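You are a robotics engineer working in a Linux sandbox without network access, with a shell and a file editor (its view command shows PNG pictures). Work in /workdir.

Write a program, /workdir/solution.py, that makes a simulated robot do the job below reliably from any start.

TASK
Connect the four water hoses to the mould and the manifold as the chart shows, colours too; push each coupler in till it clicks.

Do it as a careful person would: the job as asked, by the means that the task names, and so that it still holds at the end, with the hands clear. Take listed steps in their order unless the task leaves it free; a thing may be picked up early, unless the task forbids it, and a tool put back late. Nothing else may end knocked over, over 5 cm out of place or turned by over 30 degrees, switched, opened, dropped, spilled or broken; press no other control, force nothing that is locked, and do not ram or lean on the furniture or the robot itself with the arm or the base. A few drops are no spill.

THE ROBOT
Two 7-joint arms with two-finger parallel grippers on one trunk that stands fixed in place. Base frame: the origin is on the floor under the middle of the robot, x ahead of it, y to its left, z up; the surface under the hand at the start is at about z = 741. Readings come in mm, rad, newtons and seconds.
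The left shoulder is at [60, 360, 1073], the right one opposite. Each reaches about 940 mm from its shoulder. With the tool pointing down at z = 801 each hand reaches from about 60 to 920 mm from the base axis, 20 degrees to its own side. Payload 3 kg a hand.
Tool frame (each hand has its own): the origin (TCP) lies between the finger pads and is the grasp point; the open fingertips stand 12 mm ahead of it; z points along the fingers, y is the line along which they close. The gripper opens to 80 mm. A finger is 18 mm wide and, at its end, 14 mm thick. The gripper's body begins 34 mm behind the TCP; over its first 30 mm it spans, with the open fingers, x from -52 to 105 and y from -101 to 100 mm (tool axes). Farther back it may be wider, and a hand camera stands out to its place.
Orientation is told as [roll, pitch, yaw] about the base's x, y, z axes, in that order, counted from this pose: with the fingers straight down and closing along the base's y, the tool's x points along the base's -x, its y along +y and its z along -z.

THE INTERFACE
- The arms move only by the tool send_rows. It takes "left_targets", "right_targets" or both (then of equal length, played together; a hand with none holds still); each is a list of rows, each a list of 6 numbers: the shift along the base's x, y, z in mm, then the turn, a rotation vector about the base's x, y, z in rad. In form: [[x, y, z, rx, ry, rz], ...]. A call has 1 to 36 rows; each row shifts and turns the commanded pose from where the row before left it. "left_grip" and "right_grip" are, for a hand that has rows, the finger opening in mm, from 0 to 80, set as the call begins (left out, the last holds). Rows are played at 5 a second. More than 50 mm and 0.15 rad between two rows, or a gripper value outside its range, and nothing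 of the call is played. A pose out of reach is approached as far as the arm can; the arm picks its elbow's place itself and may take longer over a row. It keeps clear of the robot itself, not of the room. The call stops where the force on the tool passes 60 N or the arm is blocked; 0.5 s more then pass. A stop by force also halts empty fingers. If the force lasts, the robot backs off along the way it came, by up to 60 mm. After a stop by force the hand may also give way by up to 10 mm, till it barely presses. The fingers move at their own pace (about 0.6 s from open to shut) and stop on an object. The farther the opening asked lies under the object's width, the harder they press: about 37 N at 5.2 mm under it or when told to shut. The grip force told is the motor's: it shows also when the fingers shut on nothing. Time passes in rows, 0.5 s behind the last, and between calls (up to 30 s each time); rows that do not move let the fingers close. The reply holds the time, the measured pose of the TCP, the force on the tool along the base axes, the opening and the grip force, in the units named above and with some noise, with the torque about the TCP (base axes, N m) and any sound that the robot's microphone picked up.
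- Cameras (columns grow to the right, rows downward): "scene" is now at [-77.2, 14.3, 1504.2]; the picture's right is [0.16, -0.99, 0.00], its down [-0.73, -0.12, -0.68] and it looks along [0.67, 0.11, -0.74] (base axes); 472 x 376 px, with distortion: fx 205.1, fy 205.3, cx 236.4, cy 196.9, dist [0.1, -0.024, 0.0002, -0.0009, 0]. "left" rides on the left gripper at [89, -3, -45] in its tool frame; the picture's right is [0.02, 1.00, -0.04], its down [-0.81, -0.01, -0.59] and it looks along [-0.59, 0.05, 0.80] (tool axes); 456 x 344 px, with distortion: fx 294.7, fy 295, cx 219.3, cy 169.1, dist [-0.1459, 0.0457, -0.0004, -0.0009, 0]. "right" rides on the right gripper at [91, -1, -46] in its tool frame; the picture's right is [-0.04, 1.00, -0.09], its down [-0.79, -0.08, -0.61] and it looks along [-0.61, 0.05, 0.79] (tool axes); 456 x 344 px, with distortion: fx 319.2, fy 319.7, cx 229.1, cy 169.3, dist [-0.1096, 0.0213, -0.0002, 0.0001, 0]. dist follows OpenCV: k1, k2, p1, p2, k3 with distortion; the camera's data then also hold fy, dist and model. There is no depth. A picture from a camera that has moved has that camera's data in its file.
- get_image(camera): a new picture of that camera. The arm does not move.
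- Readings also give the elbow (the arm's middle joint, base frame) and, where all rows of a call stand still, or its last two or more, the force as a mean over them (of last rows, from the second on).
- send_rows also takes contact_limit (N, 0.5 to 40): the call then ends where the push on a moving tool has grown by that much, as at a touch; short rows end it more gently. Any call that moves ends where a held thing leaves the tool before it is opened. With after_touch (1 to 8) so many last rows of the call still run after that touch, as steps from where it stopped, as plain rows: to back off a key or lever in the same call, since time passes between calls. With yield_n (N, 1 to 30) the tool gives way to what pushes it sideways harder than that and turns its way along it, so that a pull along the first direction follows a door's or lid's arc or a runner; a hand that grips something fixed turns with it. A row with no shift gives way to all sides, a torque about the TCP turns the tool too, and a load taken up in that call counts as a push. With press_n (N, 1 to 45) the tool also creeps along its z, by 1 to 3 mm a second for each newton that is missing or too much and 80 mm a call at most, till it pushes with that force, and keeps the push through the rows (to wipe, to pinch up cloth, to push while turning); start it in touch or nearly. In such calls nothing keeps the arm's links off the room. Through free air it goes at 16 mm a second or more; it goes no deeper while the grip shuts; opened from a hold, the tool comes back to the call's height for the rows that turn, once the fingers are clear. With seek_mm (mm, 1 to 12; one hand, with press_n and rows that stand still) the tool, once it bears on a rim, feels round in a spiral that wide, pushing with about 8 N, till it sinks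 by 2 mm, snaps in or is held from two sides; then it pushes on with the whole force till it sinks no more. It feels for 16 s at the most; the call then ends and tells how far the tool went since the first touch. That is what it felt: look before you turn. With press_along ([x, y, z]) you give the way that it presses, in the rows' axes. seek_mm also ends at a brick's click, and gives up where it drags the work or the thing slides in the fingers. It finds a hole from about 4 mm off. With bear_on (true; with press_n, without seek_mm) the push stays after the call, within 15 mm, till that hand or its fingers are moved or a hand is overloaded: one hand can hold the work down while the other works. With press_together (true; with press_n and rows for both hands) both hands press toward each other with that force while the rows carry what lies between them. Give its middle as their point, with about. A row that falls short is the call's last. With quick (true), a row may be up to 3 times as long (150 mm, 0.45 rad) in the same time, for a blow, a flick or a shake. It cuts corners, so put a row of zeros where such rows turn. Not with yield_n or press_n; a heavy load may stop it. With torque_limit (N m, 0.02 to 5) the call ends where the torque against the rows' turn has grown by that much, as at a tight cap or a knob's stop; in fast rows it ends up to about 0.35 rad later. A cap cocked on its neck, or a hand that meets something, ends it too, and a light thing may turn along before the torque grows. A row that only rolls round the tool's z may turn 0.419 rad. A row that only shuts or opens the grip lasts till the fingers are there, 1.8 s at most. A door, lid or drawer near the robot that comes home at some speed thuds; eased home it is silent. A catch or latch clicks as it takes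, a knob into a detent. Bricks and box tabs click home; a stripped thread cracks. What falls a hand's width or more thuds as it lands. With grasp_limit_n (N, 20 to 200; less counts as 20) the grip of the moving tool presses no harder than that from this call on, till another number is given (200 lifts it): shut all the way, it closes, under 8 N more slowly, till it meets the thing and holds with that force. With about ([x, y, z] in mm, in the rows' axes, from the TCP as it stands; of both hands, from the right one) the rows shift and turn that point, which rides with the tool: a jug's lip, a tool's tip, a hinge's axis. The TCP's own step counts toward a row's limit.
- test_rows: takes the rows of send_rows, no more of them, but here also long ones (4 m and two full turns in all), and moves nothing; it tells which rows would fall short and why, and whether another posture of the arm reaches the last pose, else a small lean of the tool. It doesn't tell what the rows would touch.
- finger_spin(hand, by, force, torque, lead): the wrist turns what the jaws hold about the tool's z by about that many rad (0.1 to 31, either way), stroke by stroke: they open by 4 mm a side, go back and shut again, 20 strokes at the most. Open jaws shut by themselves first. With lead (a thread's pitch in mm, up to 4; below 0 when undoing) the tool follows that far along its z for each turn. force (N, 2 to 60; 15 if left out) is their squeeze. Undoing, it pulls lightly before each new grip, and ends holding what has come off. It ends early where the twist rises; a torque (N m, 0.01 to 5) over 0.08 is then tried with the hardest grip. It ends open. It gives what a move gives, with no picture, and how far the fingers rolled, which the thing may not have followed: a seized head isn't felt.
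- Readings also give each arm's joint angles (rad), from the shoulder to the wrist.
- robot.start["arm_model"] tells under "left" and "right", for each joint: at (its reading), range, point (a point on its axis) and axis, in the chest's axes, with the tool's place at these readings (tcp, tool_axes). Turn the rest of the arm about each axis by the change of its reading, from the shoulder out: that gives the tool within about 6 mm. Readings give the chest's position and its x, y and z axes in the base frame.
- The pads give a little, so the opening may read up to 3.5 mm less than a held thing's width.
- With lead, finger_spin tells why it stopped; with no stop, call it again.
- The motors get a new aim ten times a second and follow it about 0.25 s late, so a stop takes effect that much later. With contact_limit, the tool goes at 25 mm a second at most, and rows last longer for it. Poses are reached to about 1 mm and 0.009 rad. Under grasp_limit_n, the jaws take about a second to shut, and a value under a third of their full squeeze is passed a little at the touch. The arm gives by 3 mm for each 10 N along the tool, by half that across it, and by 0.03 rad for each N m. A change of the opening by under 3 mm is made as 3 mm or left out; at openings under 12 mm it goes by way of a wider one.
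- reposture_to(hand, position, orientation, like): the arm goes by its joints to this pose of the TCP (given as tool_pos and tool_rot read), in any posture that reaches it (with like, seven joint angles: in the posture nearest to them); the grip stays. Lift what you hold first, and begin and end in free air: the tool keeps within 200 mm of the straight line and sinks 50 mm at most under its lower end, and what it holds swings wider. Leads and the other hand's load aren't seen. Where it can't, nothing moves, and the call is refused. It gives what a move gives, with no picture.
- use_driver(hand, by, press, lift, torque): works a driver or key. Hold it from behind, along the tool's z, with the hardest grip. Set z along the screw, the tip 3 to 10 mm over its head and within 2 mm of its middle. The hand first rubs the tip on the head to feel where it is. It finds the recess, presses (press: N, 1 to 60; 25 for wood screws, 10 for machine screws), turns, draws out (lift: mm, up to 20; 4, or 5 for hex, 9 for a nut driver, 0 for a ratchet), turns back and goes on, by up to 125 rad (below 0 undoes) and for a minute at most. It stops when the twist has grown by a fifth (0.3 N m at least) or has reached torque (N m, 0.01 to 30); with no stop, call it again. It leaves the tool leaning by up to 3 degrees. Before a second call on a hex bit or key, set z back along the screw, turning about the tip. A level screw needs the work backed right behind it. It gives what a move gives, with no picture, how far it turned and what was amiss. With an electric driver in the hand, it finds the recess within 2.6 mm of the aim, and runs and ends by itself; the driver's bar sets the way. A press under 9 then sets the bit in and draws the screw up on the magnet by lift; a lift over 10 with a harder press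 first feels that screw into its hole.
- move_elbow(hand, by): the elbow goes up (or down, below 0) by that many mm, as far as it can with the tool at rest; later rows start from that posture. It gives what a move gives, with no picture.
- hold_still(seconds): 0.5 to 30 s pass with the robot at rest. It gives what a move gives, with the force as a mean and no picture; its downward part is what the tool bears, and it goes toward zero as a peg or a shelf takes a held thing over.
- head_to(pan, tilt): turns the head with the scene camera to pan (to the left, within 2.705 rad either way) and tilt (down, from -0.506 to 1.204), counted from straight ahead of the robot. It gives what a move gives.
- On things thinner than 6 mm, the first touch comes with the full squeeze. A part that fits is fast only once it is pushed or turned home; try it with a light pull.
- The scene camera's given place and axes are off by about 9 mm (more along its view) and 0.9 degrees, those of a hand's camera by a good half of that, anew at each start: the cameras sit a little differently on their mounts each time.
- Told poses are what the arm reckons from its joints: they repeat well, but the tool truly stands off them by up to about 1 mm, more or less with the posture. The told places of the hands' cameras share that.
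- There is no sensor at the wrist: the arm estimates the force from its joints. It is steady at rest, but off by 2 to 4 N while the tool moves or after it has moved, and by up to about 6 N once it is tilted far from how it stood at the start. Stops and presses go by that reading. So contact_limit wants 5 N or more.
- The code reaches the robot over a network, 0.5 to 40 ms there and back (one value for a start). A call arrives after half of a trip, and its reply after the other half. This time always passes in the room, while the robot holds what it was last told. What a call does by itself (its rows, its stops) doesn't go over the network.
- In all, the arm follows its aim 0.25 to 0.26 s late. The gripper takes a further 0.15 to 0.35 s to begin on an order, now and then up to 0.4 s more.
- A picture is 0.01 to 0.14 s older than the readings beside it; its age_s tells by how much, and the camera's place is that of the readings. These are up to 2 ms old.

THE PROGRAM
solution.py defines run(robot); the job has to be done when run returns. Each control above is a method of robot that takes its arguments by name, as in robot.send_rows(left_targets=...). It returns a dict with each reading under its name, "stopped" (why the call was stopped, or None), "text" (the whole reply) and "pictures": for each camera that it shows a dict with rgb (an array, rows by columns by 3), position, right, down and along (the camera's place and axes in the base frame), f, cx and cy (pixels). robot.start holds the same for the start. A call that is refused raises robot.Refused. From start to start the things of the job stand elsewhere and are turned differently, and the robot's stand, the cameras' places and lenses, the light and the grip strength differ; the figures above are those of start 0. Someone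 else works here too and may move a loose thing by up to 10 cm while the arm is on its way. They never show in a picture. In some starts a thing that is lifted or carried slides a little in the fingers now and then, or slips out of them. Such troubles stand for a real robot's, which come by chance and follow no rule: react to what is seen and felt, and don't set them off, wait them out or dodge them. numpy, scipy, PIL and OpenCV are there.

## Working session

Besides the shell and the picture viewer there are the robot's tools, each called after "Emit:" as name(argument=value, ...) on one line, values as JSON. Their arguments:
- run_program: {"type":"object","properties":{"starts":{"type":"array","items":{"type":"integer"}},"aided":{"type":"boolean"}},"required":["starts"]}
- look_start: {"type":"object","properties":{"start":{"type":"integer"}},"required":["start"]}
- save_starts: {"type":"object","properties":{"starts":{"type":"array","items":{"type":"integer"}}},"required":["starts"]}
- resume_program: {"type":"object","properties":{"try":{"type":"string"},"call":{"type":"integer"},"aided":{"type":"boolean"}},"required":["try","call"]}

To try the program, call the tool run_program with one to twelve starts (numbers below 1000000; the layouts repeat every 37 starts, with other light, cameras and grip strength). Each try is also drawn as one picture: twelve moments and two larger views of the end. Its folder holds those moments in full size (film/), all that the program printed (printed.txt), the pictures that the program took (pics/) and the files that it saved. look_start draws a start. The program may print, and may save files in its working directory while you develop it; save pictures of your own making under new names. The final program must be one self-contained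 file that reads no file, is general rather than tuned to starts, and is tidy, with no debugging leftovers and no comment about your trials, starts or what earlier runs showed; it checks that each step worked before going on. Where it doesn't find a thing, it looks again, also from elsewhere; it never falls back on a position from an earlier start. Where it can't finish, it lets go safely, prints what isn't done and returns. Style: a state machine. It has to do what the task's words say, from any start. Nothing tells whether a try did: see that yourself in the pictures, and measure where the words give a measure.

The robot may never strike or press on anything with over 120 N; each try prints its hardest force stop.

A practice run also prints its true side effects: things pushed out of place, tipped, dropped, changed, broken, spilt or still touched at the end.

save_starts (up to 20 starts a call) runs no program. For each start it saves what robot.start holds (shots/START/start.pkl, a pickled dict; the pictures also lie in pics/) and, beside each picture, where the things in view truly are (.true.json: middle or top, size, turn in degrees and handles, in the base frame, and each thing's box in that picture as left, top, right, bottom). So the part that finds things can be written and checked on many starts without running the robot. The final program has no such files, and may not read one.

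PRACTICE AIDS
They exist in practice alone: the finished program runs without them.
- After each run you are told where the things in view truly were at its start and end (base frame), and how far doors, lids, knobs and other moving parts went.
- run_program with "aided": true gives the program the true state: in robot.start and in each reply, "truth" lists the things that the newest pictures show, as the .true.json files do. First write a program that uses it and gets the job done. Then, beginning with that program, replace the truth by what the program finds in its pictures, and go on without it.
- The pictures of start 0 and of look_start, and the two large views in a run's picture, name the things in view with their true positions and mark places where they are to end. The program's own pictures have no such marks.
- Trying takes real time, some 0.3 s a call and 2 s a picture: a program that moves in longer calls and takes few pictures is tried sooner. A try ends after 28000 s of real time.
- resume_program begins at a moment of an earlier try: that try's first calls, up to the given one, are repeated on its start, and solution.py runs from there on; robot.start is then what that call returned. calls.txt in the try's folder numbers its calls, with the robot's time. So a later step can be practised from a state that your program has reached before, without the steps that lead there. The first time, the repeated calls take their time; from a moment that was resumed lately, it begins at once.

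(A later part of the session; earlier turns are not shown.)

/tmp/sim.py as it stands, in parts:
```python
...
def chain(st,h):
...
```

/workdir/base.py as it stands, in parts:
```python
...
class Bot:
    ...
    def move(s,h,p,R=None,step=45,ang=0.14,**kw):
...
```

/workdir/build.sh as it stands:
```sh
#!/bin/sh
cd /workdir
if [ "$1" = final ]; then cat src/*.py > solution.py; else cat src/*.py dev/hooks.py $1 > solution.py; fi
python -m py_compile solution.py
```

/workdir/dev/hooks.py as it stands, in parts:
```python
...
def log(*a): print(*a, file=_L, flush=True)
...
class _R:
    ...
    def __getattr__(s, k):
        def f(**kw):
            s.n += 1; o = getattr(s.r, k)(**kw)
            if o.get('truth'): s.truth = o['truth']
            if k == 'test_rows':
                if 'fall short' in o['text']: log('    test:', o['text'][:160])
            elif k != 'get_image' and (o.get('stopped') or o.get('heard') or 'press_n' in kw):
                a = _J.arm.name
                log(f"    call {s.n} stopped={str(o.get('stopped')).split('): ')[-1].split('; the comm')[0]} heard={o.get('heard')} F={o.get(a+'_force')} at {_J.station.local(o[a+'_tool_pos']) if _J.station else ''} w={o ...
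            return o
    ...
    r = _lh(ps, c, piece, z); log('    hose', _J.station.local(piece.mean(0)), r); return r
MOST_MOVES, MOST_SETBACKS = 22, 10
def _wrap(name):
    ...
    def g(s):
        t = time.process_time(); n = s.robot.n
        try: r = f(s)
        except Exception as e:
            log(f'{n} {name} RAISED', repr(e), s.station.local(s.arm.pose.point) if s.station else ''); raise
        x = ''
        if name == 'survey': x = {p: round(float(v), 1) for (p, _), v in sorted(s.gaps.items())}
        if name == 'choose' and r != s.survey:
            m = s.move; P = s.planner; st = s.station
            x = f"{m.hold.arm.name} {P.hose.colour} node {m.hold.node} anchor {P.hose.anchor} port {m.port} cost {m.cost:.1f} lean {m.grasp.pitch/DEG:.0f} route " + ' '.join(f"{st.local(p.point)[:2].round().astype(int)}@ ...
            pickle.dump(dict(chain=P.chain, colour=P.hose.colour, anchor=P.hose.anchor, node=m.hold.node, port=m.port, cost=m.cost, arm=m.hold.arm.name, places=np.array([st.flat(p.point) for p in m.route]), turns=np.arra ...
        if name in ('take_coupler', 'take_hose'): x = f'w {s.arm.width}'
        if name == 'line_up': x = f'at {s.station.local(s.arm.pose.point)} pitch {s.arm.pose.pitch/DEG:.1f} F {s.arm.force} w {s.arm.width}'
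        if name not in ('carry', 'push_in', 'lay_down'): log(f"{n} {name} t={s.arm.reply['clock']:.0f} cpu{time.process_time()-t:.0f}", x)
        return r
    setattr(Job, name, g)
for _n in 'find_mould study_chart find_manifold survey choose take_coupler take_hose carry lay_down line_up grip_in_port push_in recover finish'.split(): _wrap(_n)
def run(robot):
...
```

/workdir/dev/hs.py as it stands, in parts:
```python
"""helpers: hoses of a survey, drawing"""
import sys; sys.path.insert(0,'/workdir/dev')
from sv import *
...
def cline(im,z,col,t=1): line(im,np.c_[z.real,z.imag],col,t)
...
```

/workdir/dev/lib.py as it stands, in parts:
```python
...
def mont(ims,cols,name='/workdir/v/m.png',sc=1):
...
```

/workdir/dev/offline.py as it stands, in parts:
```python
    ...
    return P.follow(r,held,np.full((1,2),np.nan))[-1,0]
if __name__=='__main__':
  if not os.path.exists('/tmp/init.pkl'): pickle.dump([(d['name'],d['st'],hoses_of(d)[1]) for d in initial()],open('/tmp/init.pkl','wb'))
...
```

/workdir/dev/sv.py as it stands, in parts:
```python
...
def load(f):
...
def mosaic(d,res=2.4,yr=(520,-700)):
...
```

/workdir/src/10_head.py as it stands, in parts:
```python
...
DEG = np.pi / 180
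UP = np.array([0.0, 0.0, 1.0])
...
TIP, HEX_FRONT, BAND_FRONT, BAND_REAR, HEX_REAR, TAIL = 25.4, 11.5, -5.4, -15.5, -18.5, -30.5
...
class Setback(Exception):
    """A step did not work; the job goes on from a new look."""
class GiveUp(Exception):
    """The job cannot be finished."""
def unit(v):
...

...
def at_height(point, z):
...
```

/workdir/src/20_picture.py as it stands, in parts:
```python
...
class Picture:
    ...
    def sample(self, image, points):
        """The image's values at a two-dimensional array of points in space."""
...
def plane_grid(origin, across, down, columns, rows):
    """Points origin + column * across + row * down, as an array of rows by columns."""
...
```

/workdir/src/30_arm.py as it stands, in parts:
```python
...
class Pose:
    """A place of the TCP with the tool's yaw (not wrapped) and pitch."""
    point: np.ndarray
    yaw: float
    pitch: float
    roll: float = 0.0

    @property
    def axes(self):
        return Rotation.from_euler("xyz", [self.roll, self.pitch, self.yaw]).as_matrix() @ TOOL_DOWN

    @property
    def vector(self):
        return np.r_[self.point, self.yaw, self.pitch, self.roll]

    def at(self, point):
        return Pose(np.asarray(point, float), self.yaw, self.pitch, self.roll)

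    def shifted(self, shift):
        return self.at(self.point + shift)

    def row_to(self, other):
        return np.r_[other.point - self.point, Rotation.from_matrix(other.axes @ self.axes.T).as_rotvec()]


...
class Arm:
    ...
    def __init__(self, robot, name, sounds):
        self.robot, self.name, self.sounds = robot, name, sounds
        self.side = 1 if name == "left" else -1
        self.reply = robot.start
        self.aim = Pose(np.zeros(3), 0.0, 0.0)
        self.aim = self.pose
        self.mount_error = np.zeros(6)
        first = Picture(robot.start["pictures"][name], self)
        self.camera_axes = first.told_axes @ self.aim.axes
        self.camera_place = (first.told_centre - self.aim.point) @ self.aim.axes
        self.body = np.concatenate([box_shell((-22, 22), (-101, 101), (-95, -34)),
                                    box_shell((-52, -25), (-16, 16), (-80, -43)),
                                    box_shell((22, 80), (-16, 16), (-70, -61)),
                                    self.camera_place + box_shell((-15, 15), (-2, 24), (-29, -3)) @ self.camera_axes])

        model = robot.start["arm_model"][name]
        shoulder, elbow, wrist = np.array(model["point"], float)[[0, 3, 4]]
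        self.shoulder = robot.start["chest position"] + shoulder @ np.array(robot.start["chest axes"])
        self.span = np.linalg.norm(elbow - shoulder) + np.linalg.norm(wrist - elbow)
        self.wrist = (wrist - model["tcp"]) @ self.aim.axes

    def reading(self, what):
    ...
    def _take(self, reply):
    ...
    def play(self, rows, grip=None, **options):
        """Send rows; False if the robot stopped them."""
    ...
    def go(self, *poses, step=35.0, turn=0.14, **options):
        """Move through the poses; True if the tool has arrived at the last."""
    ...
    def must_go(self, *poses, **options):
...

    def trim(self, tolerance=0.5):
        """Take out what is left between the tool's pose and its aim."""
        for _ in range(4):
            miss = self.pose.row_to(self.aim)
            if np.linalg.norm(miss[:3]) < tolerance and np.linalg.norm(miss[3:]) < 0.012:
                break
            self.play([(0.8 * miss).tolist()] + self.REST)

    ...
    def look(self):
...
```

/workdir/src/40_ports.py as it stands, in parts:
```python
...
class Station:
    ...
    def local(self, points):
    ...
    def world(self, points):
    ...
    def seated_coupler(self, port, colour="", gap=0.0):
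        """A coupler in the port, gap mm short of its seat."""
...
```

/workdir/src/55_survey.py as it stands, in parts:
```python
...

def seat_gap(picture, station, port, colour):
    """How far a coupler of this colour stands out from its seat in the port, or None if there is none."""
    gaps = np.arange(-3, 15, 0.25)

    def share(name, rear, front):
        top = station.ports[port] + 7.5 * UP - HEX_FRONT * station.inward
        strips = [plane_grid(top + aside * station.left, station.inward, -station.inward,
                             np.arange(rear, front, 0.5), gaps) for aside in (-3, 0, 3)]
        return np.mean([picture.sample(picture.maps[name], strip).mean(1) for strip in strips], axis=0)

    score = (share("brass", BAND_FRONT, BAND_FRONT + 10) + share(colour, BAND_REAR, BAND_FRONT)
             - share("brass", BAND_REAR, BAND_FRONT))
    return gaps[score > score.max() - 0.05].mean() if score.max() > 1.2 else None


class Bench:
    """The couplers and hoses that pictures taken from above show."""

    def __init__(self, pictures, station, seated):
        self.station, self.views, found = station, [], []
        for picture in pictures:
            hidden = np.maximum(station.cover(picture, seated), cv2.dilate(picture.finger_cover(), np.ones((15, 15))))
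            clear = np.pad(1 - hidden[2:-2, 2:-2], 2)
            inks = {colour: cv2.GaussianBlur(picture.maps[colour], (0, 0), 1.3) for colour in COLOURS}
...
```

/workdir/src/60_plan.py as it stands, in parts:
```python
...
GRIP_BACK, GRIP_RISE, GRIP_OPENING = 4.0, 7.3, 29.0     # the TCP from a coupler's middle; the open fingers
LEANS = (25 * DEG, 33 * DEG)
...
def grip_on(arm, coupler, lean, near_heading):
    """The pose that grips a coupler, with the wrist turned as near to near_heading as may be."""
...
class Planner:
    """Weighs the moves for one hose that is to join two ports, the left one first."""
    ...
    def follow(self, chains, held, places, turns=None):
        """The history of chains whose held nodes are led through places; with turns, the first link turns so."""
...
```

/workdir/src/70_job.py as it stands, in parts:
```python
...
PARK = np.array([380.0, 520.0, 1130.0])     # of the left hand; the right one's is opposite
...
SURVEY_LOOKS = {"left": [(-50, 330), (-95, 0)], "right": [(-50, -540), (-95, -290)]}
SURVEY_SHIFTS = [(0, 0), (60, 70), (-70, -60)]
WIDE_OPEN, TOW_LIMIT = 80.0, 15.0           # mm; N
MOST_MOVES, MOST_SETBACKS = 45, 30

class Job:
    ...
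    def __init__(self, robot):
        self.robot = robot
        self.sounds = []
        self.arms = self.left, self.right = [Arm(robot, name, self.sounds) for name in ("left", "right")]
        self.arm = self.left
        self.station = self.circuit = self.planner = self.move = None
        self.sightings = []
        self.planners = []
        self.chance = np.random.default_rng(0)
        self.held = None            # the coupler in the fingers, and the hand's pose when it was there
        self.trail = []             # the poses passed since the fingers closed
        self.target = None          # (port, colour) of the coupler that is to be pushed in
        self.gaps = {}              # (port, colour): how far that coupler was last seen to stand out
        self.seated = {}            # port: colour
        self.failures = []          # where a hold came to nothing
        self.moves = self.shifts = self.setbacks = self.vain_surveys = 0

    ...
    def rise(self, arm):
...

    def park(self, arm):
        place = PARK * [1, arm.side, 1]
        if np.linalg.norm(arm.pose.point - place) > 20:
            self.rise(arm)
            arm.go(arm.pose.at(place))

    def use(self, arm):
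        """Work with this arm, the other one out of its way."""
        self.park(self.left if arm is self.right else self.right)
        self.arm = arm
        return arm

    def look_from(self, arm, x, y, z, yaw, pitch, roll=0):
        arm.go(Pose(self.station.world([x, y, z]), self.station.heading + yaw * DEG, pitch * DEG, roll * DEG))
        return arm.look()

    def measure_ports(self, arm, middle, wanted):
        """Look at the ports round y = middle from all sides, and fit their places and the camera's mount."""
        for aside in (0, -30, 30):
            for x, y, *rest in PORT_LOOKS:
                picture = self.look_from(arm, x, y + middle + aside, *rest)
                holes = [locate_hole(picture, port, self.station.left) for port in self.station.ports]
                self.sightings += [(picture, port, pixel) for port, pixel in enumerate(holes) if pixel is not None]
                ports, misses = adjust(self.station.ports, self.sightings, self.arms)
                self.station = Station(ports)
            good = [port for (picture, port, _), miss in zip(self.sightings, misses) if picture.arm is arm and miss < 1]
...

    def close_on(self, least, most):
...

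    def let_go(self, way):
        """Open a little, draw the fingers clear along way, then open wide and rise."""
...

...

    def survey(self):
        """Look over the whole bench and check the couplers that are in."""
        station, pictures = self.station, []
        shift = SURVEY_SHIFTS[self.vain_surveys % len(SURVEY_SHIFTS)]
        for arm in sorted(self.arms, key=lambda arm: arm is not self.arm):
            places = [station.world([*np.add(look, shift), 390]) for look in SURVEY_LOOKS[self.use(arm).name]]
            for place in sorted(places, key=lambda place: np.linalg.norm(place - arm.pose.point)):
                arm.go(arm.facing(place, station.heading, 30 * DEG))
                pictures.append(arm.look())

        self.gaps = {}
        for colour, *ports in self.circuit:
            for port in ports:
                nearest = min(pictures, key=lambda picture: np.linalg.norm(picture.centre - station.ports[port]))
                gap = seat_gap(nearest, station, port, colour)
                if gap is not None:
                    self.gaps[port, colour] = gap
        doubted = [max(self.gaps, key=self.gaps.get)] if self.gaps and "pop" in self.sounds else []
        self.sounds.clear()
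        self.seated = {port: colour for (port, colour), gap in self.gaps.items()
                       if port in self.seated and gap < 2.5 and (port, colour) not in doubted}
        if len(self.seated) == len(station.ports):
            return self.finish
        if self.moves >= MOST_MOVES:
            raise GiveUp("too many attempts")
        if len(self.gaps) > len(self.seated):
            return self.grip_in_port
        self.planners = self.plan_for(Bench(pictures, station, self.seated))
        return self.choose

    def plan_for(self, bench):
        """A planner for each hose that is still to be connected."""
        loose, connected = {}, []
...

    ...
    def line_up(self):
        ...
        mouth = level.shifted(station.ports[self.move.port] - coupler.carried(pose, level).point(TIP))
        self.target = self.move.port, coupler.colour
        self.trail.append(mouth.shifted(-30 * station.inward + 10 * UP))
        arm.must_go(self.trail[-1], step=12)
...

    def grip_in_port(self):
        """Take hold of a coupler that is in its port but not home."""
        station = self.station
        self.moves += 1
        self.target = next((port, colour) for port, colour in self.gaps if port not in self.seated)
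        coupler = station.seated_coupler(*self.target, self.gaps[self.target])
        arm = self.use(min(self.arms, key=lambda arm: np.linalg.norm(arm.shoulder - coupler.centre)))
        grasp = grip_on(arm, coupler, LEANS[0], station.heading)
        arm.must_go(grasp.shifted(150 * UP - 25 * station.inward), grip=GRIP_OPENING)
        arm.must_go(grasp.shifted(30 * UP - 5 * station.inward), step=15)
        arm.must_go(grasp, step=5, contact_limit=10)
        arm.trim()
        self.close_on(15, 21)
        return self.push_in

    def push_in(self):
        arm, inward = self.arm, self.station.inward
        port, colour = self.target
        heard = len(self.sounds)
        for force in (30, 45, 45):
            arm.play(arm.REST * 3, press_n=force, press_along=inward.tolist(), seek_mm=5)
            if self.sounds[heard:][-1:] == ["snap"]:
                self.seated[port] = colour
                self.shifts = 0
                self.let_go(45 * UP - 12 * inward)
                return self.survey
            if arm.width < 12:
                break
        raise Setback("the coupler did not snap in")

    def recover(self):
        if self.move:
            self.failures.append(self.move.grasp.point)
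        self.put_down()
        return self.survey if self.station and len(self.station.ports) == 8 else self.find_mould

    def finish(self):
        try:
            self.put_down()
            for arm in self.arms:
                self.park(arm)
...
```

```bash
cd /workdir && cat > dev/mv.py <<'E'
"""mv.py folder i j ... : survey after move i, with the chain before (white), route (yellow), prediction (green)"""
import sys; sys.path.insert(0,'/workdir/dev')
from hs import *
def predict(m,st):
    P=S.Planner.__new__(S.Planner); P.chain=m['chain']; P.hose=types.SimpleNamespace(anchor=m['anchor'])
    places=np.array([[P.chain[m['node']],*m['places'][1:]]]); turns=m['turns'][None]
    if m['port'] is not None:
        ch=P.chain[::-1] if m['node'] else P.chain
        return P.follow(ch[None],np.array([0]),np.c_[places,[-11.5+1j*st.port_ys[m['port']]]],np.c_[turns,turns[:,-1]])[-1,0][::-1]
    held=np.array([m['node']]); r=P.follow(P.chain[None],held,places)[-1]
    return P.follow(r,held,np.full((1,2),np.nan))[-1,0]
def moves(folder):
    svs=sorted(glob.glob(f'/workdir/runs/{folder}/sv*.pkl'))
    for f in sorted(glob.glob(f'/workdir/runs/{folder}/mv*.pkl')):
        nxt=[s for s in svs if s[-8:]>f[-8:]]
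        if nxt: yield f[-8:-4],pickle.load(open(f,'rb')),nxt[0]
if __name__=='__main__':
    ims=[]
    for a in sys.argv[1:]:
        if not a.lstrip('-').isdigit(): folder=a; ms=list(moves(a)); continue
        if int(a)>=len(ms): continue
        n,m,f=ms[int(a)]; d=load(f); im=mosaic(d)
        cline(im,m['chain'],(255,255,255)); cline(im,m['places'],(0,255,255)); cline(im,predict(m,d['st']),(0,255,0))
        cv2.putText(im,f"{folder[9:]} #{a} {n} {m['cost']:.1f}",(4,14),0,.5,(0,255,255),1); ims.append(im)
    mont(ims,3)
E
python dev/mv.py 012_start2 0 1 2 3 012_start5 0 1 3 5 7; grep -n "^ *32[3-6]" runs/012_start2/calls.txt | cut -c1-400; grep -v "fit\|take_c" runs/012_start2/log.txt | sed -n 37,56p | cut -c1-150
```

```text
323:323 481.9 s send_rows
324:324 494.4 s send_rows
325:325 506.9 s send_rows
326:326 519.4 s send_rows
333 survey t=550 cpu2 {3: -0.9, 6: -2.4}
346 choose t=550 cpu0 left red node 14 anchor None port 5 cost 0.5 lean 25 route [-274  -14]@72 [-273  -11]@72 [-250  -20]@36 [-130 -120]@-0
361 line_up t=583 cpu0 at [ -34.8 -120.    58.7] pitch 25.4 F [-0.9 -1.3 -1.4] w 18.5
    call 368 stopped=it sank and bears again, or is held from two sides heard=snap F=[-3.1, 0.3, -1.5] at [ -15.4 -120.    58.8] w=18.5
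372 survey t=614 cpu2 {3: -0.9, 5: 0.1, 6: -2.5}
385 choose t=614 cpu0 right red node 0 anchor 5 port 7 cost 0.4 lean 25 route [-223 -411]@-78 [-223 -414]@-78 [-130 -323]@0 [-130 -323]@0
401 line_up t=646 cpu0 at [ -33.9 -323.5   58.1] pitch 25.3 F [-1.   0.3 -0.8] w 18.5
    call 408 stopped=it sank and bears again, or is held from two sides heard=snap F=[-1.1, -1.3, -1.3] at [ -15.1 -323.3   58.9] w=18.5
412 survey t=675 cpu1 {6: -1.2, 7: -1.0}
    test: right hand would fall short: row 1, 2, 3, 4, 5, 6, 7, 8, 9, 10, 11, 12, 13, 14, 15, 16, 17, 18, 19, 20, 21, 22, 23, 24, 25 (row 1: joint 5, 
    test: right hand would fall short: row 1, 2, 3, 4, 5, 6, 7, 8, 9, 10, 11, 12, 13, 14, 15, 16, 17, 18, 19, 20 (row 1: joint 5, 6 at its end (1 is a
    test: right hand would fall short: row 1, 2, 3, 4, 5, 6, 7, 8, 9, 10, 11, 12, 13, 14, 15, 16, 17, 18, 19 (row 1: joint 5, 6 at its end (1 is at th
425 choose t=680 cpu1 left blue node 2 anchor 6 port None cost 1.1 lean 0 route [-71 -30]@195 [-252  -30]@195 [-197  -35]@242 [-141  -41]@222
    hose [-70.6 -31.1  20.2] [-1.   2.8 28.8]
431 take_hose t=699 cpu0 w 6.0
    call 443 stopped=the force on the tool changed by as much as was asked heard=None F=[1.1, 0.2, -7.5] at [-70.7 -28.1  54.6] w=6.0
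442 carry RAISED Setback("the left hand did not arrive (stopped in row 2 (left hand): the force on the tool changed by as much as was asked; the comma
443 recover t=709 cpu0 
447 survey t=726 cpu0 {3: -0.8, 5: 0.2, 6: -2.1, 7: -1.6}
461 grip_in_port t=741 cpu0 
```

View /workdir/v/m.png

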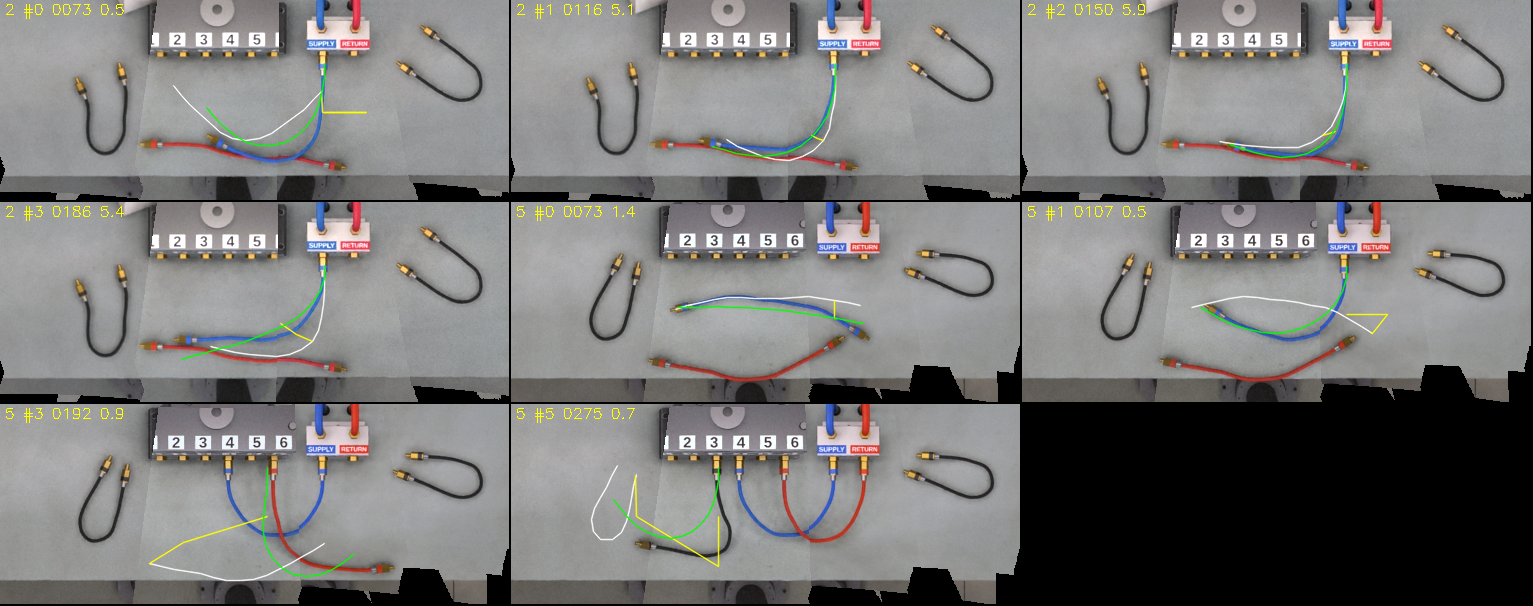

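```bash
cd /workdir && cat > /tmp/a.py <<'E'
import sys; sys.path.insert(0,'/workdir/dev')
from hs import *
ims=[]
d=load('runs/012_start2/sv0425.pkl')
for p in d['pics']: ims.append(bgr(p)); print(p.arm.name,d['st'].local(p.centre).round())
d=load('runs/012_start5/sv0316.pkl'); st=d['st']
p=min(d['pics'],key=lambda p:np.linalg.norm(p.centre-st.ports[2]))
g=S.plane_grid(st.ports[2]+7.5*S.UP,st.left,st.inward,np.arange(70,-70,-.31),np.arange(30,-75,-.31))
ims.append(p.sample(p.rgb,g)[...,::-1]); ims.append(255*np.dstack([p.sample(p.maps[k],g) for k in ('blue','black','brass')]))
mont(ims,3)
E
python /tmp/a.py; grep -m2 "joint 5" runs/012_start2/log.txt; python - <<'E'
import pickle
s=pickle.load(open('/workdir/shots/0/start.pkl','rb')); print(s['arm_model']['left']['range'],s['arm_model']['right']['range'])
E
```

```text
right [  31. -322.  286.]
right [  25. -348.  309.]
left [  6. 330. 475.]
left [-39.   1. 475.]
    test: right hand would fall short: row 1, 2, 3, 4, 5, 6, 7, 8, 9, 10, 11, 12, 13, 14, 15, 16, 17, 18, 19, 20, 21, 22, 23, 24, 25 (row 1: joint 5, 6 at its end (1 is a
    test: right hand would fall short: row 1, 2, 3, 4, 5, 6, 7, 8, 9, 10, 11, 12, 13, 14, 15, 16, 17, 18, 19, 20 (row 1: joint 5, 6 at its end (1 is at the shoulder); sho
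[[-2.86234, 2.86234], [-1.72788, 1.72788], [-2.86234, 2.86234], [0.10472, 3.03687], [-2.86234, 2.86234], [-0.57596, 3.12414], [-3.64774, 2.07694]] [[-2.86234, 2.86234], [-1.72788, 1.72788], [-2.86234, 2.86234], [0.10472, 3.03687], [-2.86234, 2.86234], [-0.57596, 3.12414], [-3.64774, 2.07694]]
```

View /workdir/v/m.png

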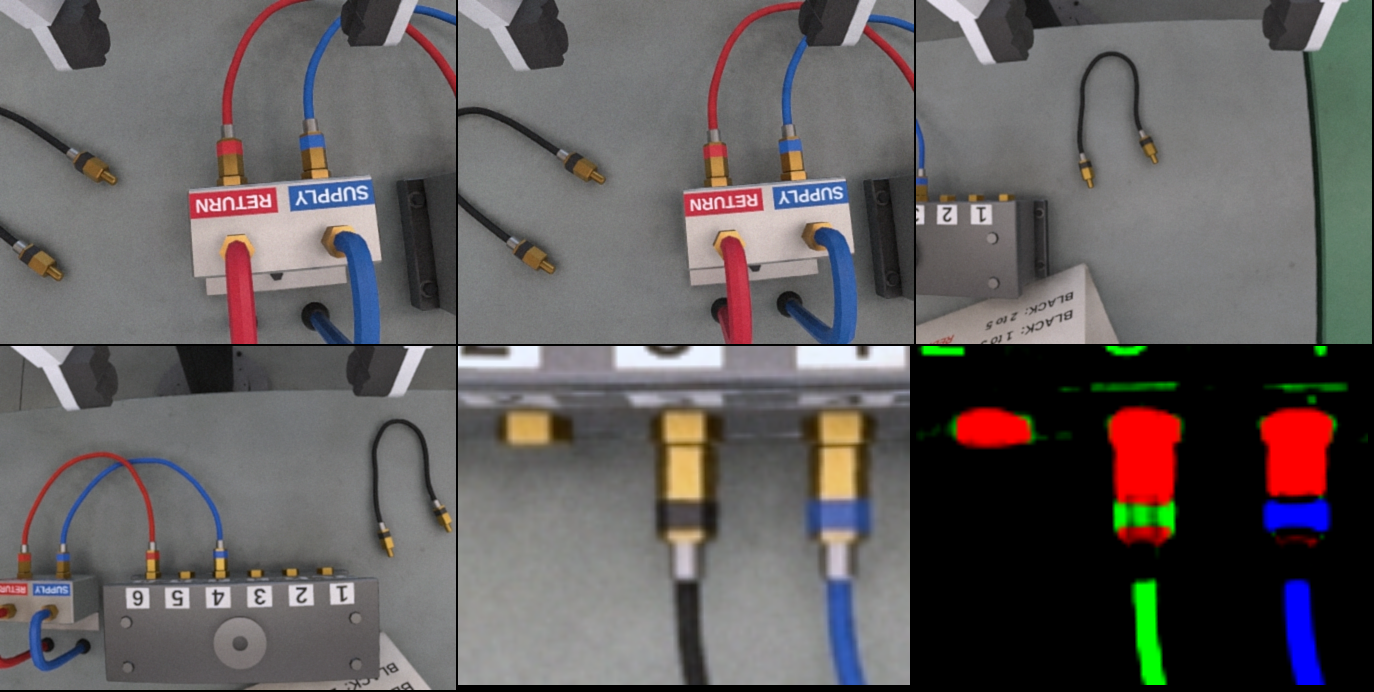

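```bash
cd /workdir && python - <<'E'
s=open('src/55_survey.py').read()
a=s.index('def seat_gap'); b=s.index('class Bench')
s=s[:a]+'''def seat_gap(pictures, station, port, colour):
    """How far a coupler of this colour stands out from its seat in the port, and how clearly it shows (0 to 1)."""
    gaps = np.arange(-3, 15, 0.25)
    top = station.ports[port] + 7.5 * UP - HEX_FRONT * station.inward
    picture = max(pictures, key=lambda picture: unit(picture.centre - top)[2])

    def share(name, rear, front):
        strips = [plane_grid(top + aside * station.left, station.inward, -station.inward,
                             np.arange(rear, front, 0.5), gaps) for aside in (-5, 0, 5)]
        return np.mean([picture.sample(picture.maps[name], strip).mean(1) for strip in strips], axis=0)

    score = (share("brass", BAND_FRONT, BAND_FRONT + 10) + share(colour, BAND_REAR + 2, BAND_FRONT - 2)
             - share("brass", BAND_REAR + 2, BAND_FRONT - 2)) / 2
    return gaps[score > score.max() - 0.03].mean(), score.max()


'''+s[b:]
open('src/55_survey.py','w').write(s)

s=open('src/30_arm.py').read()
s=s.replace('''        self.mount_error = np.zeros(6)
''','''        self.easy_posture = self.reading("joint angles")
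        self.mount_error = np.zeros(6)
''')
s=s.replace('''    def trim(self''','''    @property
    def is_twisted(self):
        """Whether the wrist has flipped over or the elbow has wandered far round."""
        joints = self.reading("joint angles")
        return np.abs(joints[[2, 4]]).max() > 2.0 or joints[5] < -0.2

    def untwist(self, place):
        self._take(self.robot.reposture_to(hand=self.name, position=place.tolist(), orientation=[0.0, 0.0, 0.0],
                                           like=self.easy_posture.tolist()))
        self.aim = Pose(place, 0.0, 0.0)

    def trim(self''')
open('src/30_arm.py','w').write(s)

s=open('src/70_job.py').read()
a=s.index('    def park('); b=s.index('    def use(')
s=s[:a]+'''    def park(self, arm, untwist=False):
        place = PARK * [1, arm.side, 1]
        if np.linalg.norm(arm.pose.point - place) > 20:
            self.rise(arm)
            untwist |= not arm.go(arm.pose.at(place))
        if untwist or arm.is_twisted:
            arm.untwist(place)

'''+s[b:]
a=s.index('    def look_from('); b=s.index('    def measure_ports')
s=s[:a]+'''    def look_from(self, arm, x, y, z, yaw, pitch, roll=0):
        pose = Pose(self.station.world([x, y, z]), self.station.heading + yaw * DEG, pitch * DEG, roll * DEG)
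        if not arm.go(pose) and arm.is_twisted:
            self.park(arm)
            arm.go(pose.at(at_height(pose.point, PARK[2])), pose)
        return arm.look()

'''+s[b:]
s=s.replace("def park(self, arm, untwist=False):","def park(self, arm):").replace('''            untwist |= not arm.go(arm.pose.at(place))
        if untwist or arm.is_twisted:''','''            arm.go(arm.pose.at(place))
        if np.linalg.norm(arm.pose.point - place) > 20 or arm.is_twisted:''')
a=s.index('    def survey'); b=s.index('    def plan_for')
s=s[:a]+'''    def survey(self):
        """Look over the whole bench and check the couplers that are in."""
        pictures = []
        shift = SURVEY_SHIFTS[self.vain_surveys % len(SURVEY_SHIFTS)]
        for arm in sorted(self.arms, key=lambda arm: arm is not self.arm):
            here = self.station.local(self.use(arm).pose.point)
            for x, y in sorted(np.add(SURVEY_LOOKS[arm.name], shift), key=lambda look: abs(look[1] - here[1])):
                pictures.append(self.look_from(arm, x, y, 390, -180 * arm.side, 30))
        self.check_seats(pictures)
        if len(self.seated) == len(self.station.ports):
            return self.finish
        if self.moves >= MOST_MOVES:
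            raise GiveUp("too many attempts")
        if self.unsure:
            return self.grip_in_port
        self.planners = self.plan_for(Bench(pictures, self.station, self.seated))
        return self.choose

    def check_seats(self, pictures):
        """A coupler is seated if it snapped in, is still there and cannot be the one that was heard to pop."""
        present = {}
        for colour, *ports in self.circuit:
            for port in ports:
                gap, clarity = seat_gap(pictures, self.station, port, colour)
                if clarity > (0.3 if port in self.seated else 0.55):
                    present[port] = gap, colour
        kept = {port: colour for port, colour in self.seated.items() if port in present}
        self.seated = {} if self.sounds.count("pop") > len(self.seated) - len(kept) else kept
        self.unsure = {port: state for port, state in present.items() if port not in self.seated}
        self.sounds.clear()

'''+s[b:]
s=s.replace("        self.gaps = {}              # (port, colour): how far that coupler was last seen to stand out\n","")
s=s.replace("        self.seated = {}            # port: colour\n","        self.seated = {}            # port: colour\n        self.unsure = {}            # port: (gap, colour) of a coupler that is in it but perhaps not home\n")
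s=s.replace("        self.target = None          # (port, colour) of the coupler that is to be pushed in\n","        self.target = None          # port, colour, and where the TCP is when that coupler is home\n")
s=s.replace("self.target = self.move.port, coupler.colour\n","self.target = self.move.port, coupler.colour, mouth.point + (TIP - HEX_FRONT) * station.inward\n")
a=s.index('    def grip_in_port'); b=s.index('    def recover')
s=s[:a]+'''    def grip_in_port(self):
        """Take hold of a coupler that is in its port but perhaps not home."""
        station = self.station
        self.moves += 1
        port, (gap, colour) = self.unsure.popitem()
        coupler = station.seated_coupler(port, colour, max(gap, 0))
        arm = self.use(min(self.arms, key=lambda arm: np.linalg.norm(arm.shoulder - coupler.centre)))
        grasp = grip_on(arm, coupler, LEANS[0], station.heading)
        arm.must_go(grasp.shifted(150 * UP - 25 * station.inward), grip=GRIP_OPENING)
        arm.must_go(grasp.shifted(30 * UP - 5 * station.inward), step=15)
        arm.must_go(grasp, step=5, contact_limit=10)
        arm.trim()
        self.close_on(15, 21)
        self.target = port, colour, grasp.point + max(gap, 0) * station.inward
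        return self.push_home

    def push_in(self):
        """Feel for the hole and push."""
        arm, inward = self.arm, self.station.inward
        for _ in range(2):
            arm.play(arm.REST * 3, press_n=30, press_along=inward.tolist(), seek_mm=5)
            if self.sounds[-1:] == ["snap"]:
                return self.release
            if arm.width < 12:
                raise Setback("it slipped out of the fingers")
            if (self.target[2] - arm.pose.point) @ inward < 8:
                return self.push_home
        raise Setback("the spigot did not find the hole")

    def push_home(self):
        """Push harder and harder till the coupler snaps in; if it stays silent, try it with a light pull."""
        arm, inward = self.arm, self.station.inward
        start = arm.pose
        for depth in PUSH_DEPTHS:
            arm.play([[*(2 * inward), 0, 0, 0]] * (depth // 2) + arm.REST * 2)
            pressed = arm.pose.point
            if not arm.reply["stopped"]:
                arm.play([[*(((pressed - start.point) @ inward - depth) * inward), 0, 0, 0]] + arm.REST * 2)
            if self.sounds[-1:] == ["snap"]:
                return self.release
            start = arm.pose
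        arm.play([[*(-PULL_DEPTH * inward), 0, 0, 0]] + arm.REST * 2)
        if (start.point - arm.pose.point) @ inward > PULL_DEPTH / 3:
            raise Setback("the coupler did not snap in")
        return self.release

    def release(self):
        port, colour, _ = self.target
        self.seated[port] = colour
        self.shifts = 0
        self.let_go(45 * UP - 12 * self.station.inward)
        return self.survey

'''+s[b:]
s=s.replace("MOST_MOVES, MOST_SETBACKS = 45, 30","PUSH_DEPTHS, PULL_DEPTH = (10, 14, 16), 2.0     # the arm is a spring of about 3.3 N for each mm\nMOST_MOVES, MOST_SETBACKS = 45, 30")
open('src/70_job.py','w').write(s)

s=open('dev/hooks.py').read()
s=s.replace("x = {p: round(float(v), 1) for (p, _), v in sorted(s.gaps.items())}","x = ' '.join(_G); _G.clear()")
s=s.replace("MOST_MOVES, MOST_SETBACKS = 22, 10","""MOST_MOVES, MOST_SETBACKS = 22, 6
_G = []; _sg = seat_gap; _Q = open('joints.txt', 'w')
def seat_gap(ps, st, port, c):
    g, q = _sg(ps, st, port, c)
    if q > 0.15: _G.append(f'{port}:{g:.1f}/{q:.2f}')
    return g, q
def print(*a, **k):
    import builtins
    builtins.print(*([str(x)[:70] for x in a] if not k else a), **k)""")
s=s.replace("            if o.get('truth')","""            if k in ('send_rows', 'reposture_to'):
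                a = kw.get('hand') or ('left' if 'left_targets' in kw else 'right')
                print(s.n, k[:4], a[0], *o[a+'_joint angles'], '|', *o[a+'_tool_pos'], '|', *o[a+'_force'], '|', o[a+'_width'], file=_Q, flush=True)
                if k != 'send_rows': log('    reposture', a)
                if 'press_n' in kw and not o.get('heard'): log('    ', [l for l in o['text'].split('\\n') if not re.match('left|right|chest|head|clock|heard', l)])
            if o.get('truth')""")
s=s.replace("push_in recover","push_in push_home recover")
open('dev/hooks.py','w').write(s)
E
./build.sh; grep -rn "commanded\|tool_pos" runs/005_start0/printed.txt | head -5; sed -n 1,30p runs/006_start0/printed.txt | cut -c1-200
```

```text
{'stopped': None, 'text': 'left hand would fall short: row 1 (row 1: the arm is stretched; short by 202.0 mm and 0.0 rad; no clear posture reaches the last pose from here)', 'left hand would fall shor
{'stopped': None, 'text': 'left hand would fall short: row 2 (row 2: joint 7 at its end (1 is at the shoulder); short by 0.0 mm and 0.628 rad; another posture of the arm reaches the last pose)', 'left
{'stopped': None, 'text': 'every row is in reach', 'every row is in reach': '', 'truth': [{'name': 'blue water hose', 'centre': [627.0, 68.0, 746.0], 'corners': [[675.0, -120.0, 749.0], [675.0, -120.0
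```

```bash
cd /workdir && python - <<'E'
s=open('src/70_job.py').read()
a=s.index('    def push_home'); b=s.index('    def release')
s=s[:a]+'''    def push_home(self):
        """Push harder and harder till the coupler snaps in; one that was in already must bear a light pull."""
        for depth in PUSH_DEPTHS:
            self.strain(depth)
            if self.sounds[-1:] == ["snap"]:
                return self.release
        was_in = len(self.trail) == 1
        if was_in and self.strain(-PULL_DEPTH) > -PULL_DEPTH / 2:
            return self.release
        raise Setback("the coupler did not snap in")

'''+s[b:]
s=s.replace('''    def let_go(self''','''    def strain(self, depth):
        """Aim so far into the port and ease off again; returns how far the hand went."""
        arm, inward = self.arm, self.station.inward
        start = arm.pose.point
        free = arm.play([[*(depth / 6 * inward), 0, 0, 0]] * 6 + arm.REST * 2)
        went = (arm.pose.point - start) @ inward
        if free:
            arm.play([[*((went - depth) / 2 * inward), 0, 0, 0]] * 2 + arm.REST)
        return went

    def let_go(self''')
open('src/70_job.py','w').write(s)
E
./build.sh
```

```text
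(no output)
```

Emit:
run_program(starts=[2,5,4,10], aided=true)

```text
start 2: the program ran to its end; ended at 1334 s after 799 calls; force stops 0; side effects: none; picture: runs/013_start2/film.png
truly, at the start (base frame, mm): blue water hose middle [477.0, 39.0, 751.0]; blue hose coupler middle [556.0, 219.0, 755.0], turned -47.0 degrees; blue hose coupler middle [563.0, -140.0, 755.0], turned -132.0 degrees; red water hose middle [406.0, 40.0, 751.0]; red hose coupler middle [414.0, 264.0, 755.0], turned 3.0 degrees; red hose coupler middle [388.0, -184.0, 755.0], turned 173.0 degrees; black water hose middle [453.0, 371.0, 751.0]; black hose coupler middle [540.0, 441.0, 755.0], turned -63.0 degrees; black hose coupler middle [580.0, 347.0, 755.0], turned -71.0 degrees; black water hose middle [617.0, -454.0, 752.0]; black hose coupler middle [630.0, -335.0, 755.0], turned -32.0 degrees; black hose coupler middle [719.0, -386.0, 755.0], turned -32.0 degrees; water chart middle [896.0, 196.0, 879.0], turned -66.0 degrees
truly, at the end (base frame, mm): blue water hose middle [517.0, -31.0, 778.0]; blue hose coupler middle [616.0, 94.0, 798.0], turned -86.0 degrees; blue hose coupler middle [631.0, -139.0, 798.0], turned -86.0 degrees; red water hose middle [516.0, -110.0, 782.0]; red hose coupler middle [622.0, -2.0, 798.0], turned -86.0 degrees; red hose coupler middle [635.0, -205.0, 798.0], turned -86.0 degrees; black water hose middle [504.0, 203.0, 781.0]; black hose coupler middle [608.0, 237.0, 798.0], turned -86.0 degrees; black hose coupler middle [613.0, 142.0, 798.0], turned -86.0 degrees; black water hose middle [508.0, 111.0, 786.0]; black hose coupler middle [610.0, 190.0, 798.0], turned -86.0 degrees; black hose coupler middle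 [619.0, 46.0, 798.0], turned -86.0 degrees
Setback: the fingers met something beside the hose
Setback: the fingers met something beside the hose
All four hoses are connected.

start 5: the program ran to its end; ended at 1474 s after 845 calls; force stops 0; side effects: none; picture: runs/013_start5/film.png
truly, at the start (base frame, mm): blue water hose middle [610.0, 7.0, 746.0]; blue hose coupler middle [592.0, 229.0, 750.0], turned 13.0 degrees; blue hose coupler middle [588.0, -215.0, 750.0], turned 167.0 degrees; red water hose middle [444.0, 53.0, 746.0]; red hose coupler middle [470.0, 271.0, 750.0], turned -14.0 degrees; red hose coupler middle [504.0, -154.0, 750.0], turned -150.0 degrees; black water hose middle [594.0, 382.0, 747.0]; black hose coupler middle [708.0, 364.0, 750.0], turned -118.0 degrees; black hose coupler middle [685.0, 319.0, 750.0], turned -103.0 degrees; black water hose middle [652.0, -468.0, 747.0]; black hose coupler middle [663.0, -347.0, 750.0], turned -23.0 degrees; black hose coupler middle [707.0, -380.0, 750.0], turned -5.0 degrees
truly, at the end (base frame, mm): blue water hose middle [583.0, -36.0, 772.0]; blue hose coupler middle [693.0, 74.0, 793.0], turned -92.0 degrees; blue hose coupler middle [686.0, -159.0, 793.0], turned -92.0 degrees; red water hose middle [574.0, -120.0, 777.0]; red hose coupler middle [690.0, -22.0, 793.0], turned -92.0 degrees; red hose coupler middle [684.0, -225.0, 793.0], turned -92.0 degrees; black water hose middle [587.0, 173.0, 777.0]; black hose coupler middle [697.0, 218.0, 793.0], turned -92.0 degrees; black hose coupler middle [695.0, 122.0, 793.0], turned -92.0 degrees; black water hose middle [587.0, 103.0, 780.0]; black hose coupler middle [696.0, 170.0, 793.0], turned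 -92.0 degrees; black hose coupler middle [692.0, 26.0, 793.0], turned -92.0 degrees
Setback: the right hand did not arrive (stopped in row 3 (right hand):
Setback: the left hand did not arrive (stopped in row 4 (left hand): t
Setback: the left hand did not arrive (stopped in row 5 (left hand): t
Setback: the left hand did not arrive (stopped in row 6 (left hand): t
All four hoses are connected.

start 4: the program ran to its end; ended at 840 s after 556 calls; force stops 0; side effects: ww loop b hose a on the floor; ww loop b hose b on the floor; picture: runs/013_start4/film.png
truly, at the start (base frame, mm): blue water hose middle [467.0, 66.0, 737.0]; blue hose coupler middle [509.0, 265.0, 740.0], turned -30.0 degrees; blue hose coupler middle [569.0, -109.0, 740.0], turned -130.0 degrees; red water hose middle [395.0, 99.0, 737.0]; red hose coupler middle [448.0, 304.0, 740.0], turned -27.0 degrees; red hose coupler middle [458.0, -101.0, 740.0], turned -147.0 degrees; black water hose middle [447.0, 323.0, 752.0]; black hose coupler middle [524.0, 410.0, 740.0], turned -64.0 degrees; black hose coupler middle [564.0, 329.0, 740.0], turned -64.0 degrees; black water hose middle [613.0, -308.0, 737.0]; black hose coupler middle [665.0, -206.0, 740.0], turned -52.0 degrees; black hose coupler middle [728.0, -266.0, 740.0], turned -50.0 degrees
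truly, at the end (base frame, mm): blue water hose middle [511.0, 46.0, 764.0]; blue hose coupler middle [612.0, 168.0, 784.0], turned -87.0 degrees; blue hose coupler middle [625.0, -65.0, 784.0], turned -87.0 degrees; red water hose middle [510.0, -35.0, 766.0]; red hose coupler middle [617.0, 72.0, 784.0], turned -87.0 degrees; red hose coupler middle [628.0, -131.0, 784.0], turned -87.0 degrees; black water hose middle [500.0, 259.0, 793.0]; black hose coupler middle [605.0, 312.0, 784.0], turned -87.0 degrees; black hose coupler middle [610.0, 216.0, 784.0], turned -87.0 degrees; black water hose middle [230.0, 24.0, 53.0]
Setback: the left hand did not arrive (stopped in row 4 (left hand): t
Setback: the coupler did not snap in
Setback: the right hand did not arrive (fell short)
Giving up: no loose coupler can be found or reached
Not done: black hose to 2, black hose to 5

start 10: the program ran to its end; ended at 1034 s after 623 calls; force stops 0; side effects: ww loop b hose a on the floor; ww loop b hose b on the floor; picture: runs/013_start10/film.png
truly, at the start (base frame, mm): blue water hose middle [617.0, -61.0, 751.0]; blue hose coupler middle [657.0, 159.0, 755.0], turned -16.0 degrees; blue hose coupler middle [594.0, -283.0, 755.0], turned 169.0 degrees; red water hose middle [510.0, -2.0, 751.0]; red hose coupler middle [488.0, 215.0, 755.0], turned 20.0 degrees; red hose coupler middle [447.0, -211.0, 755.0], turned 148.0 degrees; black water hose middle [720.0, 414.0, 751.0]; black hose coupler middle [803.0, 345.0, 755.0], turned -159.0 degrees; black hose coupler middle [747.0, 292.0, 755.0], turned -149.0 degrees; black water hose middle [754.0, -403.0, 751.0]; black hose coupler middle [835.0, -481.0, 755.0], turned -159.0 degrees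; black hose coupler middle [780.0, -518.0, 755.0], turned -146.0 degrees
truly, at the end (base frame, mm): blue water hose middle [598.0, -119.0, 779.0]; blue hose coupler middle [706.0, -1.0, 798.0], turned -91.0 degrees; blue hose coupler middle [703.0, -234.0, 798.0], turned -91.0 degrees; red water hose middle [591.0, -197.0, 780.0]; red hose coupler middle [705.0, -97.0, 798.0], turned -91.0 degrees; red hose coupler middle [703.0, -300.0, 798.0], turned -91.0 degrees; black water hose middle [598.0, 96.0, 783.0]; black hose coupler middle [708.0, 143.0, 798.0], turned -91.0 degrees; black hose coupler middle [707.0, 47.0, 798.0], turned -91.0 degrees; black water hose middle [269.0, 149.0, 11.0]; black hose coupler middle [378.0, 125.0, 15.0], turned -124.0 degrees; black hose coupler middle [362.0, 91.0, 15.0], turned -99.0 degrees
Giving up: no loose coupler can be found or reached
Not done: black hose to 2, black hose to 5
```

```bash
cd /workdir && cat > dev/lg.sh <<'E'
#!/bin/sh
# short log: numbered moves and troubles
for r in "$@"; do echo "== $r"; awk '/ choose .*route/{sub(/ choose t=[0-9]+ cpu[0-9]+/,""); gsub(/ anchor None| port None| lean 25| lean 0|route /,""); gsub(/  +/," "); gsub(/\[ /,"["); print "#" n++, $0; next} /RAISED|reposture|pop|END|thud|push_home|grip_in_port|Traceback|Error/{print substr($0,1,130)} /^    call/&&!/heard=snap|pop|thud/{print substr($0,1,12), substr($0,index($0,"heard"))}' runs/$r/log.txt; done
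E
chmod +x dev/lg.sh; dev/lg.sh 013_start4 013_start10; python dev/mv.py 013_start4 0 2 4 5 6 7 8 9 013_start10 0 2 4 5 6 7 8 9 10 11
```

```text
== 013_start4
#0 73 right blue node 0 port 6 cost 0.5 [-72 -296]@-40 [-130 -299]@-40 [-130 -357]@-20 [-130 -257]@0
#1 113 left blue node 0 anchor 6 port 3 cost 0.4 [-144 13]@50 [-142 16]@50 [-130 -24]@0 [-130 -24]@0
#2 151 right red node 0 port 7 cost 0.4 [-181 -280]@-63 [-179 -283]@-63 [-130 -323]@0 [-130 -323]@0
#3 190 left red node 0 anchor 7 port 5 cost 0.4 [-204 14]@95 [-204 18]@95 [-130 -120]@0 [-130 -120]@0
    call 204 heard=None F=[-0.9, 1.3, -2.0] at [-203.6   14.1   44.4] w=0.0
203 carry RAISED Setback('the left hand did not arrive (stopped in row 4 (left hand): the held thing left the tool; the commanded 
#4 221 left red node 2 anchor 7 cost 0.9 [-191 -48]@93 [-191 -48]@93 [-210 -64]@86 [-229 -80]@88
#5 256 left red node 0 anchor 7 port 5 cost 0.4 [-226 -24]@87 [-226 -20]@87 [-130 -120]@0 [-130 -120]@0
    reposture left
#6 299 left black node 14 port 2 cost 0.6 lean 33 [-54 139]@20 [-190 140]@20 [-190 124]@20 [-130 24]@0
    call 321 heard=None F=[-2.3, 0.8, -1.2] at [-11.7  24.   53.2] w=18.5
321 push_home RAISED Setback('the coupler did not snap in') [-11.4  24.   53. ]
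#7 347 left black node 0 port 2 cost 0.7 [-140 24]@-3 [-136 24]@-3 [-130 24]@-0 [-130 24]@-0
#8 393 left black node 0 anchor 2 port 0 cost 0.4 [-153 183]@65 [-151 187]@65 [-130 120]@0 [-130 120]@0
    reposture left
#9 440 right black node 0 port 4 cost 4.4 [78 -465]@35 [-130 -463]@35 [-310 28]@35 [-130 -72]@-0
    call 458 stopped=None heard=thud F=[1.1, -0.8, -1.3] at [-290.   -29.8   96. ] w=18.7
454 carry RAISED Setback('the right hand did not arrive (fell short)') [-290.   -29.8   96. ]
    call 462 stopped=None heard=thud, thud F=[1.3, -0.2, -1.2] at [-242.2 -157.2   58.7] w=29.9
555 choose RAISED GiveUp('no loose coupler can be found or reached') [-95.3  -0.3 390.3]
END moves 10 setbacks 3 seated 6
== 013_start10
#0 73 right blue node 0 port 6 cost 0.5 [-120 -306]@-97 [-130 -310]@-97 [-130 -358]@-0 [-130 -258]@-0
    call 98  heard=None F=[-3.2, -3.5, 1.9] at [ -16.3 -258.1   59.2] w=18.6
98 push_home t=142 cpu0 
    reposture right
#1 118 left blue node 0 anchor 6 port 3 cost 0.4 [-155 -13]@46 [-152 -10]@46 [-130 -24]@-0 [-130 -24]@-0
    call 140 heard=None F=[-2.2, 0.0, -1.1] at [-16.9 -24.6  59.1] w=18.6
140 push_home t=221 cpu0 
#2 161 right red node 0 port 7 cost 0.5 [-268 -236]@-119 [-270 -239]@-119 [-190 -324]@-60 [-130 -324]@-0
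    call 184 heard=None F=[-5.1, -2.9, 2.0] at [ -16.8 -323.9   59.2] w=18.6
184 push_home t=294 cpu0 
#3 203 right red node 0 anchor 7 cost 0.6 [-258 -9]@-262 [-258 -5]@-262 [-232 -11]@-274 [-206 -17]@-286
#4 245 right red node 0 anchor 7 cost 1.0 [-205 -16]@-277 [-204 -12]@-277 [-222 -28]@-283 [-240 -43]@-282
    reposture right
#5 284 right red node 0 anchor 7 cost 1.4 [-243 -41]@-277 [-243 -37]@-277 [-242 -21]@-273 [-242 -6]@-267
#6 328 left red node 0 anchor 7 cost 1.8 [-243 -4]@98 [-243 0]@98 [-214 10]@89 [-185 21]@84
#7 371 left red node 0 anchor 7 port 5 cost 0.5 [-185 19]@91 [-185 23]@91 [-130 -120]@-0 [-130 -120]@-0
    call 393 heard=None F=[-3.0, -0.1, -2.0] at [ -17.7 -120.2   60.1] w=18.6
393 push_home t=638 cpu0 
#8 414 left black node 14 port 2 cost 0.8 [24 274]@-59 [-190 271]@-59 [-190 124]@-30 [-130 24]@0
    call 441 heard=None F=[1.1, 0.4, -1.9] at [-16.9  24.2  59.2] w=18.6
441 push_home t=726 cpu0 
#9 462 left black node 0 anchor 2 port 0 cost 0.4 [-163 215]@68 [-161 219]@68 [-130 120]@0 [-130 120]@0
    call 485 heard=None F=[-2.3, -1.9, 0.9] at [-16.6 120.   59.4] w=18.6
485 push_home t=798 cpu0 
#10 506 right black node 14 cost 3.7 [65 -537]@-52 [-242 -541]@-52 [-243 -192]@-224 [-192 157]@-256
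    call 529 stopped=None heard=thud, thud F=[-0.9, -1.3, 0.1] at [-193.   158.2   59.4] w=80.0
    reposture right
622 choose RAISED GiveUp('no loose coupler can be found or reached') [-95.3  -0.  390.3]
END moves 11 setbacks 0 seated 6
```

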